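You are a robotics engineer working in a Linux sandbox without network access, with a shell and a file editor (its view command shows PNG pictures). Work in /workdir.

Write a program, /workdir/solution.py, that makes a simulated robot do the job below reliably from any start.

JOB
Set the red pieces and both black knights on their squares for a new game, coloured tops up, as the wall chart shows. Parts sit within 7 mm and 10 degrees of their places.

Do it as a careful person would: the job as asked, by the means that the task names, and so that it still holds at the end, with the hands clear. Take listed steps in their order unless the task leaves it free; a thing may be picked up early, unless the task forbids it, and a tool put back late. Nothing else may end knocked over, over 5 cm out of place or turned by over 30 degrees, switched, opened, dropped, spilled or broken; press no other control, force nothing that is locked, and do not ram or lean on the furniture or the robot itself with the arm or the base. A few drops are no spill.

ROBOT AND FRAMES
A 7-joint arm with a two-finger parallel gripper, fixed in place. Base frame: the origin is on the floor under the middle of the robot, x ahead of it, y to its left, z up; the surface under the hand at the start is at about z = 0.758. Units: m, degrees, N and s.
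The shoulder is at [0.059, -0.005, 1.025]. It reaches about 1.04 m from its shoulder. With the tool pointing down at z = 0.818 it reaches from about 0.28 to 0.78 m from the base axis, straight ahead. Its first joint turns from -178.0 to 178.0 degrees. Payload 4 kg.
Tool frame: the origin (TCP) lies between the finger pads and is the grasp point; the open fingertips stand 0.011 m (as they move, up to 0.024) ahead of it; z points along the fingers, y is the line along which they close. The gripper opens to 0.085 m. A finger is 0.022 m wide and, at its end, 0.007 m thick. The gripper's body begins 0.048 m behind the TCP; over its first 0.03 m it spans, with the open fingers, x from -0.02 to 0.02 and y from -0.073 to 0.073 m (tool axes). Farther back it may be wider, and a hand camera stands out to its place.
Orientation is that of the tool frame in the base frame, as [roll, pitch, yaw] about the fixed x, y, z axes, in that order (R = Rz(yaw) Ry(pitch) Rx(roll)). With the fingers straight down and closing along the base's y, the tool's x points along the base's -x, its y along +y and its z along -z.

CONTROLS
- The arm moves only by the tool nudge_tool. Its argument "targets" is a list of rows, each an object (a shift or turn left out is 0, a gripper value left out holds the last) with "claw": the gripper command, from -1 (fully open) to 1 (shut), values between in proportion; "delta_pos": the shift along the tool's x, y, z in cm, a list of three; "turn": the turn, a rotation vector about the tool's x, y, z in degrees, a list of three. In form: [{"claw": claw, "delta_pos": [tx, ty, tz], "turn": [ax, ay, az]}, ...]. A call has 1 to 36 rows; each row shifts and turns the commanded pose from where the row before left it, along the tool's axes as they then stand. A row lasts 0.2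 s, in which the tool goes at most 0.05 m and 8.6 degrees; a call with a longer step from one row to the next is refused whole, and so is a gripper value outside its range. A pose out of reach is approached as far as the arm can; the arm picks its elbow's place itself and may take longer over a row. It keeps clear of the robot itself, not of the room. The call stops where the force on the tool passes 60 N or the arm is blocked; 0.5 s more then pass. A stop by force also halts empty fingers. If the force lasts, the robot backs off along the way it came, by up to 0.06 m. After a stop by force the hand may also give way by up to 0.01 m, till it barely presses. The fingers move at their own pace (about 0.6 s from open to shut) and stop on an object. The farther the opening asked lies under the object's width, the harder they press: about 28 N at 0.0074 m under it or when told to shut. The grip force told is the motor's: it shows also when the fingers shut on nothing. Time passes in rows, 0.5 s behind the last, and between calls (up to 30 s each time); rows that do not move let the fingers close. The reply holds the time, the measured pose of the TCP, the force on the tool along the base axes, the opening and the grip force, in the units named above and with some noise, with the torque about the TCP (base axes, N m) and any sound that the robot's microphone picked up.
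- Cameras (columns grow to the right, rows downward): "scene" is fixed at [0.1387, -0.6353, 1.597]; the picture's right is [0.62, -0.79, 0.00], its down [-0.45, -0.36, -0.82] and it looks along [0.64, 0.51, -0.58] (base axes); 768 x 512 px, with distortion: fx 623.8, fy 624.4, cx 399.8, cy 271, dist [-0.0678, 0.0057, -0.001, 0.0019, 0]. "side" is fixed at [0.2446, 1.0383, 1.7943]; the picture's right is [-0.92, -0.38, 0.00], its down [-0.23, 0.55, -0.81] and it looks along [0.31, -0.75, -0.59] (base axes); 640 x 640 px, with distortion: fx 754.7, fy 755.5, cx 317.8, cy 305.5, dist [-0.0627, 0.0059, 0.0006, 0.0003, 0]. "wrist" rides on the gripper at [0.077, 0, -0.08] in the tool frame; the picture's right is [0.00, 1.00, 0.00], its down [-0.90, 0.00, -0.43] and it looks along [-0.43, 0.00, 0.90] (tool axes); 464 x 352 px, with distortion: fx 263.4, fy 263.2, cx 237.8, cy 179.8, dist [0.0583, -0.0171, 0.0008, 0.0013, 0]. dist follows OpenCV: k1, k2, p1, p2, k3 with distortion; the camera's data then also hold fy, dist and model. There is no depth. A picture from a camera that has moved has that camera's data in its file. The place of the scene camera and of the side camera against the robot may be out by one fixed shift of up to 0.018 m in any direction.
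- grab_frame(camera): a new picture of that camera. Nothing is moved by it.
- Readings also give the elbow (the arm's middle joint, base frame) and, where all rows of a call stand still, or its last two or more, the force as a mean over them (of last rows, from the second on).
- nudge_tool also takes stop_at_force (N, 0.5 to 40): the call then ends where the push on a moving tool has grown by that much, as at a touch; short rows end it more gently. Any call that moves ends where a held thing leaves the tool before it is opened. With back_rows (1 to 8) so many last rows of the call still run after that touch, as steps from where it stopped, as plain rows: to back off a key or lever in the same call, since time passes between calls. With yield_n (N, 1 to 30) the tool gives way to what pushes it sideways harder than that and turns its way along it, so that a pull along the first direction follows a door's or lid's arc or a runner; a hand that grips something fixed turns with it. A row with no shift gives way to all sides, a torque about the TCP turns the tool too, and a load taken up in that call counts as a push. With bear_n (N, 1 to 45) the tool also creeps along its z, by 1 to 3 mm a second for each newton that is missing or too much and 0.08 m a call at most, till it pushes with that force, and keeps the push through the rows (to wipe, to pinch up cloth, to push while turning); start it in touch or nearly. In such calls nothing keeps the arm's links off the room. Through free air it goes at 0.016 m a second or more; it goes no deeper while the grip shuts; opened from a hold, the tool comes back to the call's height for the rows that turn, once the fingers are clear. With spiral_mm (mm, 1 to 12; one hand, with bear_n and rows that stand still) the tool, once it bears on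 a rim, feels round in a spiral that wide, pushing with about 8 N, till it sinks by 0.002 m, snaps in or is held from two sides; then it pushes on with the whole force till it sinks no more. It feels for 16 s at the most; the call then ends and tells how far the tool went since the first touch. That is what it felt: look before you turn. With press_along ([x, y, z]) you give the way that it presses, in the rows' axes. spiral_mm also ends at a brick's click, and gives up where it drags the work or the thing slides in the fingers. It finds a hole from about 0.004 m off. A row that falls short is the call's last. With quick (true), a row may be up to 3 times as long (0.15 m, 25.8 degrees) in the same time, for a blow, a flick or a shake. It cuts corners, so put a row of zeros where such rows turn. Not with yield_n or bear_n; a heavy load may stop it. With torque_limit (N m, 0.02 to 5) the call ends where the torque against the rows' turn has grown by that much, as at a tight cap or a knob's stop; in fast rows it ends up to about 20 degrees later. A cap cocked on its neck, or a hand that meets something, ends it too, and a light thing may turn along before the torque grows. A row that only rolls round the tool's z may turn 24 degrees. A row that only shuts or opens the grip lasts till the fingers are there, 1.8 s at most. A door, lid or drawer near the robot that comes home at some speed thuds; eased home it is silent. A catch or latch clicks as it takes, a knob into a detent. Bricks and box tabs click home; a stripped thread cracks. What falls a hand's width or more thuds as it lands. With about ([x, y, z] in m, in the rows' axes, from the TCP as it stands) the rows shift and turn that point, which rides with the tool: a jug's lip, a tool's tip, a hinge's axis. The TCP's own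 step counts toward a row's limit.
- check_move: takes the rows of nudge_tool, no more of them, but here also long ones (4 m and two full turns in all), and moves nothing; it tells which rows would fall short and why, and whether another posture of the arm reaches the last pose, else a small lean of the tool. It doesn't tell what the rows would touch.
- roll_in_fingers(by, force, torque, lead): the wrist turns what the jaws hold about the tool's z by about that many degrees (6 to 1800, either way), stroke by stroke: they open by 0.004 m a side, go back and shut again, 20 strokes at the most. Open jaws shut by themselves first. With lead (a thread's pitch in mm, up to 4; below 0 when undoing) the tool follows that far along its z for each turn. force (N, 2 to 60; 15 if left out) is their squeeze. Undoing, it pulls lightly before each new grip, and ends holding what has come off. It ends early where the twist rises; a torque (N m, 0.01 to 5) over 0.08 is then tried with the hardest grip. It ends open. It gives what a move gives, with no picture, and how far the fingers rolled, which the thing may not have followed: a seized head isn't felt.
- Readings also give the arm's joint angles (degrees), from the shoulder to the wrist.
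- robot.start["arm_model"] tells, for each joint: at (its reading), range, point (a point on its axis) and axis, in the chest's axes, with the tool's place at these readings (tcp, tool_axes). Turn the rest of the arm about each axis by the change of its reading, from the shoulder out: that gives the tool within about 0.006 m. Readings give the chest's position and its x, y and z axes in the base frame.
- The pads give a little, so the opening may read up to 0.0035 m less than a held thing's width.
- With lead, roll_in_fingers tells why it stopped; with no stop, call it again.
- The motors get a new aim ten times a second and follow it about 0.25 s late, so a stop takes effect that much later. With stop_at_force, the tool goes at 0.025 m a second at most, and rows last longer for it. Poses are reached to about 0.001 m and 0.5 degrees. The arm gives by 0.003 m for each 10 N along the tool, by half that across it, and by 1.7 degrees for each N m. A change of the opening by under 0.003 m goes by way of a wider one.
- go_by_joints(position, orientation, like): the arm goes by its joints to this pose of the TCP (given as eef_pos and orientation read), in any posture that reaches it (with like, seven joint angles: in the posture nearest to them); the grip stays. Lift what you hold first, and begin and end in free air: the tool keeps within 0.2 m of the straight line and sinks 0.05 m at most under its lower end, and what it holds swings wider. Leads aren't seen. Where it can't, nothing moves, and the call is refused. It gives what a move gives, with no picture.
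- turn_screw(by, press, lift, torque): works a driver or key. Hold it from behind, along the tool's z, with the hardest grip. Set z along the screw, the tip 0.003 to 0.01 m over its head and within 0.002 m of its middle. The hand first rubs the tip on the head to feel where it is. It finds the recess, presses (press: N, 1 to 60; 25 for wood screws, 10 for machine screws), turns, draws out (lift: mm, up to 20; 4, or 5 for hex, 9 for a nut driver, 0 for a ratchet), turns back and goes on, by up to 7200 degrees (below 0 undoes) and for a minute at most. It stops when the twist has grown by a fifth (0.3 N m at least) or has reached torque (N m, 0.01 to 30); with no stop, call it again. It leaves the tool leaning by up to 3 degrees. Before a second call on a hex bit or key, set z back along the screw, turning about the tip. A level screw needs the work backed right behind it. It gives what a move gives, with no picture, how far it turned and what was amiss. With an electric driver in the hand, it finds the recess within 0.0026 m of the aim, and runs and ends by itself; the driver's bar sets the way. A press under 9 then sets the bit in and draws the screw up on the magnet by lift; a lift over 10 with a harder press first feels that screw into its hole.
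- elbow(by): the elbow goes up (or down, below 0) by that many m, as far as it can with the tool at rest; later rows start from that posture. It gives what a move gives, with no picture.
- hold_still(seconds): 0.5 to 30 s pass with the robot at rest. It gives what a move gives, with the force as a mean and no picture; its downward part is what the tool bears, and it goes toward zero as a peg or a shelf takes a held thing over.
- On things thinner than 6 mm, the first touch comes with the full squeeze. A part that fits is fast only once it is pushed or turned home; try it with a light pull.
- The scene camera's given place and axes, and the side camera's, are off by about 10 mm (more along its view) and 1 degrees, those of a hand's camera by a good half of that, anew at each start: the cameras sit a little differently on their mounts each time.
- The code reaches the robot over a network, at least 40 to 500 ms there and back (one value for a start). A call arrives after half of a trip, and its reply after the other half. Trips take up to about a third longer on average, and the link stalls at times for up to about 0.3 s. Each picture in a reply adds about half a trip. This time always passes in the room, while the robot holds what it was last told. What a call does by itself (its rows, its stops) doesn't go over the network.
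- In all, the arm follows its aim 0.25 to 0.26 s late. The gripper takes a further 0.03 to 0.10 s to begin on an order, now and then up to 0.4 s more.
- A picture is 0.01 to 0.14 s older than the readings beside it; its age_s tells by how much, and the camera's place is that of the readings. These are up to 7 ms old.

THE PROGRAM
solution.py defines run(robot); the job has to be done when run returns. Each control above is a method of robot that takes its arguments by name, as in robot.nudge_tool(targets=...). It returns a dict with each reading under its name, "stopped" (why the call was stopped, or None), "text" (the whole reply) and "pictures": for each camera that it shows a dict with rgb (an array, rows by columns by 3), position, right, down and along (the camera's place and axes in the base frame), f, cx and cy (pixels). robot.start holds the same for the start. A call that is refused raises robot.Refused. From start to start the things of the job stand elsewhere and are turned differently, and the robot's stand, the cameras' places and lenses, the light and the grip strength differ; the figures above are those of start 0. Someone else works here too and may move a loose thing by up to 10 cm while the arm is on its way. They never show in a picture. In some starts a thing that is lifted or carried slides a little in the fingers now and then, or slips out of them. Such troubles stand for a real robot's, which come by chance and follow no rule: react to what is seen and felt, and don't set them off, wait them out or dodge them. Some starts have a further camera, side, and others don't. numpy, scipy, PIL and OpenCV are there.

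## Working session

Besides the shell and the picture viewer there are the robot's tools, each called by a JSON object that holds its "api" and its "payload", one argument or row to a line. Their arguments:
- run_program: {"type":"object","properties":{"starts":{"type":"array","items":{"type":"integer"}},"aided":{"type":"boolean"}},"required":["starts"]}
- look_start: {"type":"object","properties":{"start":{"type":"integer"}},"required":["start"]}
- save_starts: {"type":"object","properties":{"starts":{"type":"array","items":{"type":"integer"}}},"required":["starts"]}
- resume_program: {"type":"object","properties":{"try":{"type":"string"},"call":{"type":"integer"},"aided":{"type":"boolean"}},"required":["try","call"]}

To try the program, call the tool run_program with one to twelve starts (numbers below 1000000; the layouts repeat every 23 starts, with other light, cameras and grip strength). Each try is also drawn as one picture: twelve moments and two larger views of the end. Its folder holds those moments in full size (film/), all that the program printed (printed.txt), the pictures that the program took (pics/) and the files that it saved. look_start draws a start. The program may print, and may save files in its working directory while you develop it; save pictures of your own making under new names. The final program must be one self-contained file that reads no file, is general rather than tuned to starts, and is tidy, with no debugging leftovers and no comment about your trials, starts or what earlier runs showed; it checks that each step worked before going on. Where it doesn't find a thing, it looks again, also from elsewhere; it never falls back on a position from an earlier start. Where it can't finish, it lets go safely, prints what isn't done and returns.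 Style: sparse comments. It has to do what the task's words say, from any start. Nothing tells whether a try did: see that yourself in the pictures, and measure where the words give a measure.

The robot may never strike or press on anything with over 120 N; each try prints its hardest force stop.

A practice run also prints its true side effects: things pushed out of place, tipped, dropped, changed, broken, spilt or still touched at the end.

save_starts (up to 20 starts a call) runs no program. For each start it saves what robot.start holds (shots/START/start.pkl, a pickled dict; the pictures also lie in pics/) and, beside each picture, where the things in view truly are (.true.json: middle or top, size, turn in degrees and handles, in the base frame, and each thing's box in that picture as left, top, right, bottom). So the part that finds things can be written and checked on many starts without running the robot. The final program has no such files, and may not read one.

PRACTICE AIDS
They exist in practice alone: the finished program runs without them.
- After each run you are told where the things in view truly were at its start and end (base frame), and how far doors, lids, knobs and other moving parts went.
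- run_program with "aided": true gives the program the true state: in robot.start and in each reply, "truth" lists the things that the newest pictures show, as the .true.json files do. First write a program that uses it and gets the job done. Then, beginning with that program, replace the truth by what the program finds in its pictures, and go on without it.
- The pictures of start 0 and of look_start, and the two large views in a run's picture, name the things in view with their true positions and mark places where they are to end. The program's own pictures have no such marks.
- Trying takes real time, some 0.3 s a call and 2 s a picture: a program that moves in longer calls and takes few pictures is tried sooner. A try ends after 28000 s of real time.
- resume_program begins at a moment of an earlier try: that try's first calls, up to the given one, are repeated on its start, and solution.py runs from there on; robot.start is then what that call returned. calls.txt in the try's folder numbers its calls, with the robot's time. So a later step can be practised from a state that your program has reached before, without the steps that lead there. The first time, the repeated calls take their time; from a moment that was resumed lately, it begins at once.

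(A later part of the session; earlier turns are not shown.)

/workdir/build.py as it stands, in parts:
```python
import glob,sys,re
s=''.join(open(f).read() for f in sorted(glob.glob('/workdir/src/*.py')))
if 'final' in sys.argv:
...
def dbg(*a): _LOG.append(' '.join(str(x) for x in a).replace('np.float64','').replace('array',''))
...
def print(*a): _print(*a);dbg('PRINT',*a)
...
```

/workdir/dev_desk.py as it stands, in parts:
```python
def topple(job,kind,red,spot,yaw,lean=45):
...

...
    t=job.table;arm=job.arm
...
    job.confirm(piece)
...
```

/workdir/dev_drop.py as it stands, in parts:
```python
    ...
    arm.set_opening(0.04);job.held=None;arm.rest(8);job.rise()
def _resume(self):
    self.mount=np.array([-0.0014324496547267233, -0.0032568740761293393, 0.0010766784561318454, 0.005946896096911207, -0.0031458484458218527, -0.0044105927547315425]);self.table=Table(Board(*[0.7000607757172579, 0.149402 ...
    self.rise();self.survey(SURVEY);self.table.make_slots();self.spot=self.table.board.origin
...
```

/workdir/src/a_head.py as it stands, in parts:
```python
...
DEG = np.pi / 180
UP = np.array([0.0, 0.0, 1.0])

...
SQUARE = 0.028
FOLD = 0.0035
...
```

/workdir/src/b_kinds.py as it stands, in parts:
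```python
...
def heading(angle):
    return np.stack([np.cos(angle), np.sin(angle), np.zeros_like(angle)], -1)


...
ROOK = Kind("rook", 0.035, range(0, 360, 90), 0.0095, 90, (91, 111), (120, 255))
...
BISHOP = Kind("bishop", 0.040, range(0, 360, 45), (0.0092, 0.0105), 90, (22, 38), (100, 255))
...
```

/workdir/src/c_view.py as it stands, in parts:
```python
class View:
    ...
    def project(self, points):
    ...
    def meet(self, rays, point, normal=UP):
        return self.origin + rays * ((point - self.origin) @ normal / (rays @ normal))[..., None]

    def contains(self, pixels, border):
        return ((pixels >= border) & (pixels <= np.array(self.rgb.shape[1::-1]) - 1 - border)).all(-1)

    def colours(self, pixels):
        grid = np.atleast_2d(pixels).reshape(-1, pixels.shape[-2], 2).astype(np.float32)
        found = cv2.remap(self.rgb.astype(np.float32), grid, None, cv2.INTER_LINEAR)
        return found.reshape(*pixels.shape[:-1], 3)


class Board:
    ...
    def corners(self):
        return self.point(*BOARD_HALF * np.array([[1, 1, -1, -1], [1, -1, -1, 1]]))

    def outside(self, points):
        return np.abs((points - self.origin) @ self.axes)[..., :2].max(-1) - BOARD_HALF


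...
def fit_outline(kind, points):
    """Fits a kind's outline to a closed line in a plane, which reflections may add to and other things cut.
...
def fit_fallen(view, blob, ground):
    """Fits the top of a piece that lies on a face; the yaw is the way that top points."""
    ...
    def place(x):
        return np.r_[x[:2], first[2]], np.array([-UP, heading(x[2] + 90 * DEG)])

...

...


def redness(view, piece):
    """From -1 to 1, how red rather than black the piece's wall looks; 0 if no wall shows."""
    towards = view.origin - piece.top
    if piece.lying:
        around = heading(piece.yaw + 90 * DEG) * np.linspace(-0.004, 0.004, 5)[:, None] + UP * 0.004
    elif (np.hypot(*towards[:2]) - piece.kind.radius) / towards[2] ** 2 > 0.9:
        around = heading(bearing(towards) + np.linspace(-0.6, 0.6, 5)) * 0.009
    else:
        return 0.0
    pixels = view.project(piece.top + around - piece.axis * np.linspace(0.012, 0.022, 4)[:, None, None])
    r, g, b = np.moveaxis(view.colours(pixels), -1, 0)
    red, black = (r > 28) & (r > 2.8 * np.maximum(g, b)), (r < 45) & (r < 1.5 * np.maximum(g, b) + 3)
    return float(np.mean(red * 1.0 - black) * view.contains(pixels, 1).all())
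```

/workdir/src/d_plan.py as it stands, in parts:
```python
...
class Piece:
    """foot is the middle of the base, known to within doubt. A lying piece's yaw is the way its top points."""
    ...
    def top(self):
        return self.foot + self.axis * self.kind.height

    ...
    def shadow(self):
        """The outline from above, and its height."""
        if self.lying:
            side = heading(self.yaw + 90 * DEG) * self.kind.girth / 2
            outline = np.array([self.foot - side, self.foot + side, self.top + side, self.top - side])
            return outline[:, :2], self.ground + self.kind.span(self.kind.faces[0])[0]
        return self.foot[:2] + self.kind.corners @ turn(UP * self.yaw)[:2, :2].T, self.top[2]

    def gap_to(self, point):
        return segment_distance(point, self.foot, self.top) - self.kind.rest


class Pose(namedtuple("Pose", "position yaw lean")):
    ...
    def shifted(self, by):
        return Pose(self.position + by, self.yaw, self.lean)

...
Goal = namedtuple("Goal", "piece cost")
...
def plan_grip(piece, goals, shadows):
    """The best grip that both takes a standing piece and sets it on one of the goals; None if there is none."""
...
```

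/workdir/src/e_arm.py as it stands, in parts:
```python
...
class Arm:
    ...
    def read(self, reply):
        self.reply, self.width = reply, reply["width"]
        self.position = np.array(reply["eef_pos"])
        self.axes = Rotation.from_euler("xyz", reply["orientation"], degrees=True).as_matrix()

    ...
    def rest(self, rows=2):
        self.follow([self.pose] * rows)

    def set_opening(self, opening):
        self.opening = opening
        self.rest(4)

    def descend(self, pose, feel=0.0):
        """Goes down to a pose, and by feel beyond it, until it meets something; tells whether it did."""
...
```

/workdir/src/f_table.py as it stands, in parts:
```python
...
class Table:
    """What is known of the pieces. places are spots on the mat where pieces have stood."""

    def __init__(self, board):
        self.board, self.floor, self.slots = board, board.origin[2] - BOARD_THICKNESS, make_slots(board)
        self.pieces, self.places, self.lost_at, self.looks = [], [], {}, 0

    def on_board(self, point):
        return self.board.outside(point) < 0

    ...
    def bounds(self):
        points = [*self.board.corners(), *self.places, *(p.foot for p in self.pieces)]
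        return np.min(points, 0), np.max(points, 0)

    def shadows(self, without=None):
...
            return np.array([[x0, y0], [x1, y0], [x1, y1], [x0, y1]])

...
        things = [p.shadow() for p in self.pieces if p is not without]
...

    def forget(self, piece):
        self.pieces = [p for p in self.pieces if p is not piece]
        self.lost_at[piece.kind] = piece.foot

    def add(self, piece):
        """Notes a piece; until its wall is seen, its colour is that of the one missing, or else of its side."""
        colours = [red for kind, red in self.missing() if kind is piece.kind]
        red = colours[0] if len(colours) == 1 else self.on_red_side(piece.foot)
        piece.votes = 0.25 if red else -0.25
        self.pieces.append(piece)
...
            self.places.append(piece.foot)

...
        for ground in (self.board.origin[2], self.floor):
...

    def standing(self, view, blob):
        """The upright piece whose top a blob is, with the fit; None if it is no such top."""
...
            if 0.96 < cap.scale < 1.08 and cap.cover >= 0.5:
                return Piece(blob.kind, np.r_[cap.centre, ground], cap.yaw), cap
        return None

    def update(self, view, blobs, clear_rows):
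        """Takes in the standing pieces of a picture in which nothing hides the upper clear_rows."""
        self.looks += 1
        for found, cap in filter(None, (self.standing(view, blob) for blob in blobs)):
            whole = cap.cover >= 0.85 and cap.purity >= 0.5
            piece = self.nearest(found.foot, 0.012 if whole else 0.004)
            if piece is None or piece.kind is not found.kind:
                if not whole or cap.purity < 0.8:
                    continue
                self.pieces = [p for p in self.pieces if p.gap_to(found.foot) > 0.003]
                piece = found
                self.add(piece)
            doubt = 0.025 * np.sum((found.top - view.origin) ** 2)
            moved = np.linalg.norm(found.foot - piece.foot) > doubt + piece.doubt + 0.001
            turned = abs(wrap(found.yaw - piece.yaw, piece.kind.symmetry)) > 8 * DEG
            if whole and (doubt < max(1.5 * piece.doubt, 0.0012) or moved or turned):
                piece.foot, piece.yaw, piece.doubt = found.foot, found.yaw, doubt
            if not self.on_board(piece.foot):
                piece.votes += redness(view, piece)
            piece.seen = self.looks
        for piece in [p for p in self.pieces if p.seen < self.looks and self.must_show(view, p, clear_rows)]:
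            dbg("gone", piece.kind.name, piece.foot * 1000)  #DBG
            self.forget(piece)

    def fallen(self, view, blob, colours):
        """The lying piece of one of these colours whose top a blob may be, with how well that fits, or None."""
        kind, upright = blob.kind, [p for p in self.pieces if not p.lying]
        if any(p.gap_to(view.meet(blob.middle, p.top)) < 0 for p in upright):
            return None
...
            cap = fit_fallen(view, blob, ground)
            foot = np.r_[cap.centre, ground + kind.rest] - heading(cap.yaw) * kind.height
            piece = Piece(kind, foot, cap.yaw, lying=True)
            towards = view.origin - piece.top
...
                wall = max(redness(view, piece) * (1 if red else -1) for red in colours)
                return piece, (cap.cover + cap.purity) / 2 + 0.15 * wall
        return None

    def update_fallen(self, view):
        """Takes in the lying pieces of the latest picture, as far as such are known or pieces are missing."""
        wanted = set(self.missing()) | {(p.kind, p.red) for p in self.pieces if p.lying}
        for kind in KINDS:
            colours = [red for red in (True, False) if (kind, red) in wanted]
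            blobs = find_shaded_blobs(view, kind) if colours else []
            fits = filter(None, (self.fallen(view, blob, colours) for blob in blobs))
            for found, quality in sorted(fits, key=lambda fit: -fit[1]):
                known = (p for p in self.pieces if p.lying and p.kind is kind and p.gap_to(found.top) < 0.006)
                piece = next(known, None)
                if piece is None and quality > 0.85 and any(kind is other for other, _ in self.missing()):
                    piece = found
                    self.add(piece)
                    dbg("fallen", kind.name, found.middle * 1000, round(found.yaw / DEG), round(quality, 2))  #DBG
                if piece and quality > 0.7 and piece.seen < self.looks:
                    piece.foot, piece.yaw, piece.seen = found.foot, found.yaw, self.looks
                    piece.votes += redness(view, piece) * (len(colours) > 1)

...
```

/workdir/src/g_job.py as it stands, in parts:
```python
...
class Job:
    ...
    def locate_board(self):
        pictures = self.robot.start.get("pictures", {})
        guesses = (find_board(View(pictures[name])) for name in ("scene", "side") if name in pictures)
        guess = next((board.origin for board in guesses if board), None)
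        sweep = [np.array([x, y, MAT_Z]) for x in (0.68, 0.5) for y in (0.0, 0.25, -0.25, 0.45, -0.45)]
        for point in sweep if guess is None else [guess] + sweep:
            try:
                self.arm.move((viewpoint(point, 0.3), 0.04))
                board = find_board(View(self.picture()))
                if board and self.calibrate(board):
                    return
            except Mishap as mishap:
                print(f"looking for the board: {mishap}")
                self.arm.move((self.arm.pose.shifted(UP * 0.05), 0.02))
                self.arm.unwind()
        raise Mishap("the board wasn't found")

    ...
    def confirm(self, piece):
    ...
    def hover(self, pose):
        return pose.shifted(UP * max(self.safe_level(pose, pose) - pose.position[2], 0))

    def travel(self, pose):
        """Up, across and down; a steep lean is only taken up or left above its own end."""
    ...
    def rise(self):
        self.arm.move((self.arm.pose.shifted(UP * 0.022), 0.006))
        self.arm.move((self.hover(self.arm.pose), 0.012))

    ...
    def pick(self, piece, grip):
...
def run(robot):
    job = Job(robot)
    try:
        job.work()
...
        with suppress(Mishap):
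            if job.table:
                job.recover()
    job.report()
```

```bash
cd /workdir; grep -c "def grounds" src/f_table.py; python3 - <<'E'
import glob
def rep(a,b):
    global s
    assert s.count(a)>=1,a
    s=s.replace(a,b)
for f in glob.glob('src/*.py'):
    t=open(f).read().replace('DESK_Z','MAT_Z');open(f,'w').write(t)
s=open('src/a_head.py').read()
rep('MAT_Z = 0.758\n','MAT_Z = 0.758\nMAT_THICKNESS = 0.012\n')
open('src/a_head.py','w').write(s)

s=open('src/c_view.py').read()
rep('def redness(view, piece):','''def is_bare_desk(view, point):
    """Whether the ground around a point is light wood rather than the dark mat."""
    pixels = view.project(point + 0.018 * heading(np.arange(24) * 15 * DEG))
    r, g, b = view.colours(pixels).T
    shown = view.contains(pixels, 1)
    return np.sum(shown & (g > 90) & (r > b + 12)) > max(shown.sum() / 2, 8)


def redness(view, piece):''')
open('src/c_view.py','w').write(s)

s=open('src/f_table.py').read()
rep('places are spots beside the board where pieces have stood.','places are spots on the mat where pieces have stood.')
rep('if not piece.lying and not self.on_board(piece.foot):\n            self.places','if piece.foot[2] == self.floor:\n            self.places')
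a=s.index('    def shadows(self');b=s.index('    def forget(')
s=s[:a]+'''    def shadows(self, without=None):
        def box(low, high, border):
            (x0, y0), (x1, y1) = low[:2] - border, high[:2] + border
            return np.array([[x0, y0], [x1, y0], [x1, y1], [x0, y1]])

        floors = [(box(*self.bounds(), 0.09), self.floor)]
        if without and without.ground < self.floor - 0.005:
            floors.append((box(without.middle, without.middle, 0.05), without.ground))
        things = [p.shadow() for p in self.pieces if p is not without]
        return floors + sorted(things + [(self.board.corners()[:, :2], self.board.origin[2])], key=lambda s: s[1])

'''+s[b:]
a=s.index('    def standing(self');b=s.index('    def update(self')
s=s[:a]+'''    def grounds(self, view, blob, height):
        """The levels of the board, the mat or the desk that a blob may be that high above."""
        for ground in (self.board.origin[2], self.floor):
            below = view.meet(blob.middle, UP * (ground + height)) - UP * height
            if self.on_board(below) == (ground > self.floor):
                off_mat = self.board.outside(below) > 0.04 and is_bare_desk(view, below)
                yield ground - MAT_THICKNESS if off_mat else ground

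    def standing(self, view, blob):
        """The upright piece whose top a blob is, with the fit; None if it is no such top."""
        for ground in self.grounds(view, blob, blob.kind.height):
            cap = fit_outline(blob.kind, view.meet(blob.rays, UP * (ground + blob.kind.height))[:, :2])
            if 0.96 < cap.scale < 1.08 and cap.cover >= 0.5:
                return Piece(blob.kind, np.r_[cap.centre, ground], cap.yaw), cap
        return None

'''+s[b:]
a=s.index('        for ground in (self.board.origin[2], self.floor):\n            if self.on_board(view.meet(blob.middle, UP * (ground + kind.rest)))');b=s.index('    def update_fallen(')
s=s[:a]+'''        for ground in self.grounds(view, blob, kind.rest):
            cap = fit_fallen(view, blob, ground)
            foot = np.r_[cap.centre, ground + kind.rest] - heading(cap.yaw) * kind.height
            piece = Piece(kind, foot, cap.yaw, lying=True)
            towards = view.origin - piece.top
            facing = towards @ piece.axis > 0.24 * np.linalg.norm(towards)
            if facing and all(piece.gap_to(p.foot) > 0.004 for p in upright):
                wall = max(redness(view, piece) * (1 if red else -1) for red in colours)
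                return piece, (cap.cover + cap.purity) / 2 + 0.15 * wall
        return None

'''+s[b:]
open('src/f_table.py','w').write(s)

s=open('src/g_job.py').read()
rep('''    except Mishap as mishap:
        print(f"Stopping: {mishap}")
''','''    except Exception as fault:
        print(f"Stopping: {fault}")
        import traceback; dbg(traceback.format_exc())  #DBG
''')
open('src/g_job.py','w').write(s)

d=open('dev_drop.py').read()
open('dev_desk.py','w').write(d[:d.index('def _resume')]+'''
def to_desk(job,kind,spot):
    t=job.table;arm=job.arm
    piece=[p for p in t.pieces if p.kind is kind and p.red and not t.on_board(p.foot)][0]
    job.confirm(piece)
    g=plan_grip(piece,[Goal(Piece(kind,np.r_[spot[:2],t.floor],0.0),0)],t.shadows(piece)[:1]+[(np.array([[-1,-1],[1,-1],[1,1],[-1,1.]]),t.floor)]+t.shadows(piece)[1:])
    job.pick(piece,g);job.travel(job.hover(g.place));arm.descend(g.place.shifted(-UP*0.01),feel=0.015);arm.rest()
    dbg('desk dz',(arm.position[2]-g.place.position[2])*1000)
    arm.set_opening(0.028);job.held=None;job.rise()
_sv=Job.survey;_once=[]
def _survey(self,spots):
    _sv(self,spots)
    if not _once:
        _once.append(1);f=self.table.floor
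        to_desk(self,BISHOP,np.array([0.465,-0.04,f]))
        topple(self,ROOK,True,np.array([0.45,0.1,f-0.012]),100,35)
        self.table.lost_at[BISHOP]=np.array([0.52,-0.04,f]);self.table.lost_at[ROOK]=np.array([0.47,0.08,f])
Job.survey=_survey
''')
E
python3 build.py dev_desk.py; python3 -c "import solution"; python3 t11.py; python3 t12.py | grep -c array
```

```text
0
gone pawn [583.3 -52.6 758.2]
fallen rook [665.8 160.  786.7] -32 0.99
fallen pawn [724.6 116.6 786.4] 101 1.15
fallen knight [618.7 371.3 767. ] -35 0.96
gone bishop [736.8 -86.2 758.2]
fallen bishop [738.3 187.1 786.4] 142 0.99
gone queen [ 670.4 -144.3  758.2]
fallen king [643.7  59.  786.7] -38 0.93
Counter({(<solution.Kind object at 0x7fee9ff69480>, True): 1})
5
```

{"api": "run_program", "payload": {
  "starts": [909]
}}

```text
start 909: the program ran to its end; ended at 1398 s after 736 calls; force stops 0; side effects: none; picture: runs/019_start909/film.png
truly, at the start (base frame, m): chess pawn middle [0.733, -0.062, 0.773], turned -100.0 degrees; chess pawn middle [0.544, -0.074, 0.773], turned 94.0 degrees; chess pawn middle [0.78, -0.13, 0.773], turned 137.0 degrees; chess pawn middle [0.719, -0.129, 0.773], turned -83.0 degrees; chess pawn middle [0.666, -0.15, 0.773], turned 14.0 degrees; chess pawn middle [0.6, -0.051, 0.773], turned 142.0 degrees; chess pawn middle [0.679, -0.1, 0.773], turned -153.0 degrees; chess pawn middle [0.737, 0.002, 0.773], turned -2.0 degrees; chess rook middle [0.828, -0.012, 0.775], turned 74.0 degrees; chess knight middle [0.607, -0.121, 0.778], turned -115.0 degrees; chess bishop middle [0.695, 0.009, 0.778], turned 162.0 degrees; chess queen middle [0.544, -0.155, 0.781], turned -139.0 degrees; chess king middle [0.648, -0.03, 0.783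], turned 103.0 degrees; chess bishop middle [0.654, 0.017, 0.778], turned 70.0 degrees; chess knight middle [0.594, 0.025, 0.778], turned -42.0 degrees; chess rook middle [0.533, -0.018, 0.775], turned -114.0 degrees
truly, at the end (base frame, m): chess pawn middle [0.743, 0.127, 0.793], turned -176.0 degrees; chess pawn middle [0.829, 0.024, 0.767], turned 154.0 degrees; chess pawn middle [0.799, 0.128, 0.793], turned 88.0 degrees; chess pawn middle [0.713, 0.128, 0.793], turned -50.0 degrees; chess pawn middle [0.657, 0.128, 0.793], turned 33.0 degrees; chess pawn middle [0.629, 0.128, 0.793], turned 96.0 degrees; chess pawn middle [0.688, 0.129, 0.793], turned -124.0 degrees; chess pawn middle [0.771, 0.128, 0.793], turned -37.0 degrees; chess rook middle [0.798, 0.1, 0.795], turned -180.0 degrees; chess knight middle [0.771, 0.101, 0.798], turned -90.0 degrees; chess bishop middle [0.741, 0.1, 0.798], turned 180.0 degrees; chess queen middle [0.713, 0.099, 0.801], turned -90.0 degrees; chess king middle [0.685, 0.1, 0.803], turned 90.0 degrees; chess bishop middle [0.466, -0.04, 0.76], turned 90.0 degrees; chess knight middle [0.63, 0.101, 0.798], turned -18.0 degrees; chess rook middle [0.602, 0.1, 0.795], turned -90.0 degrees
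C7: stopped in row 17: the held thing left the tool; the commanded pose is now the measured one
F8: the bishop is no longer where it was
F8: the bishop is no longer where it was
F8: the bishop is no longer where it was
F8: the bishop is no longer where it was
F8: the bishop is no longer where it was
F8: the bishop is no longer where it was
F8: the bishop is no longer where it was
F8: the bishop is no longer where it was
H7: stopped in row 15: the held thing left the tool; the commanded pose is now the measured one
fallen pawn: stopped in row 12: the held thing left the tool; the commanded pose is now the measured one
Not done: bishop on F8, pawn on H7
```

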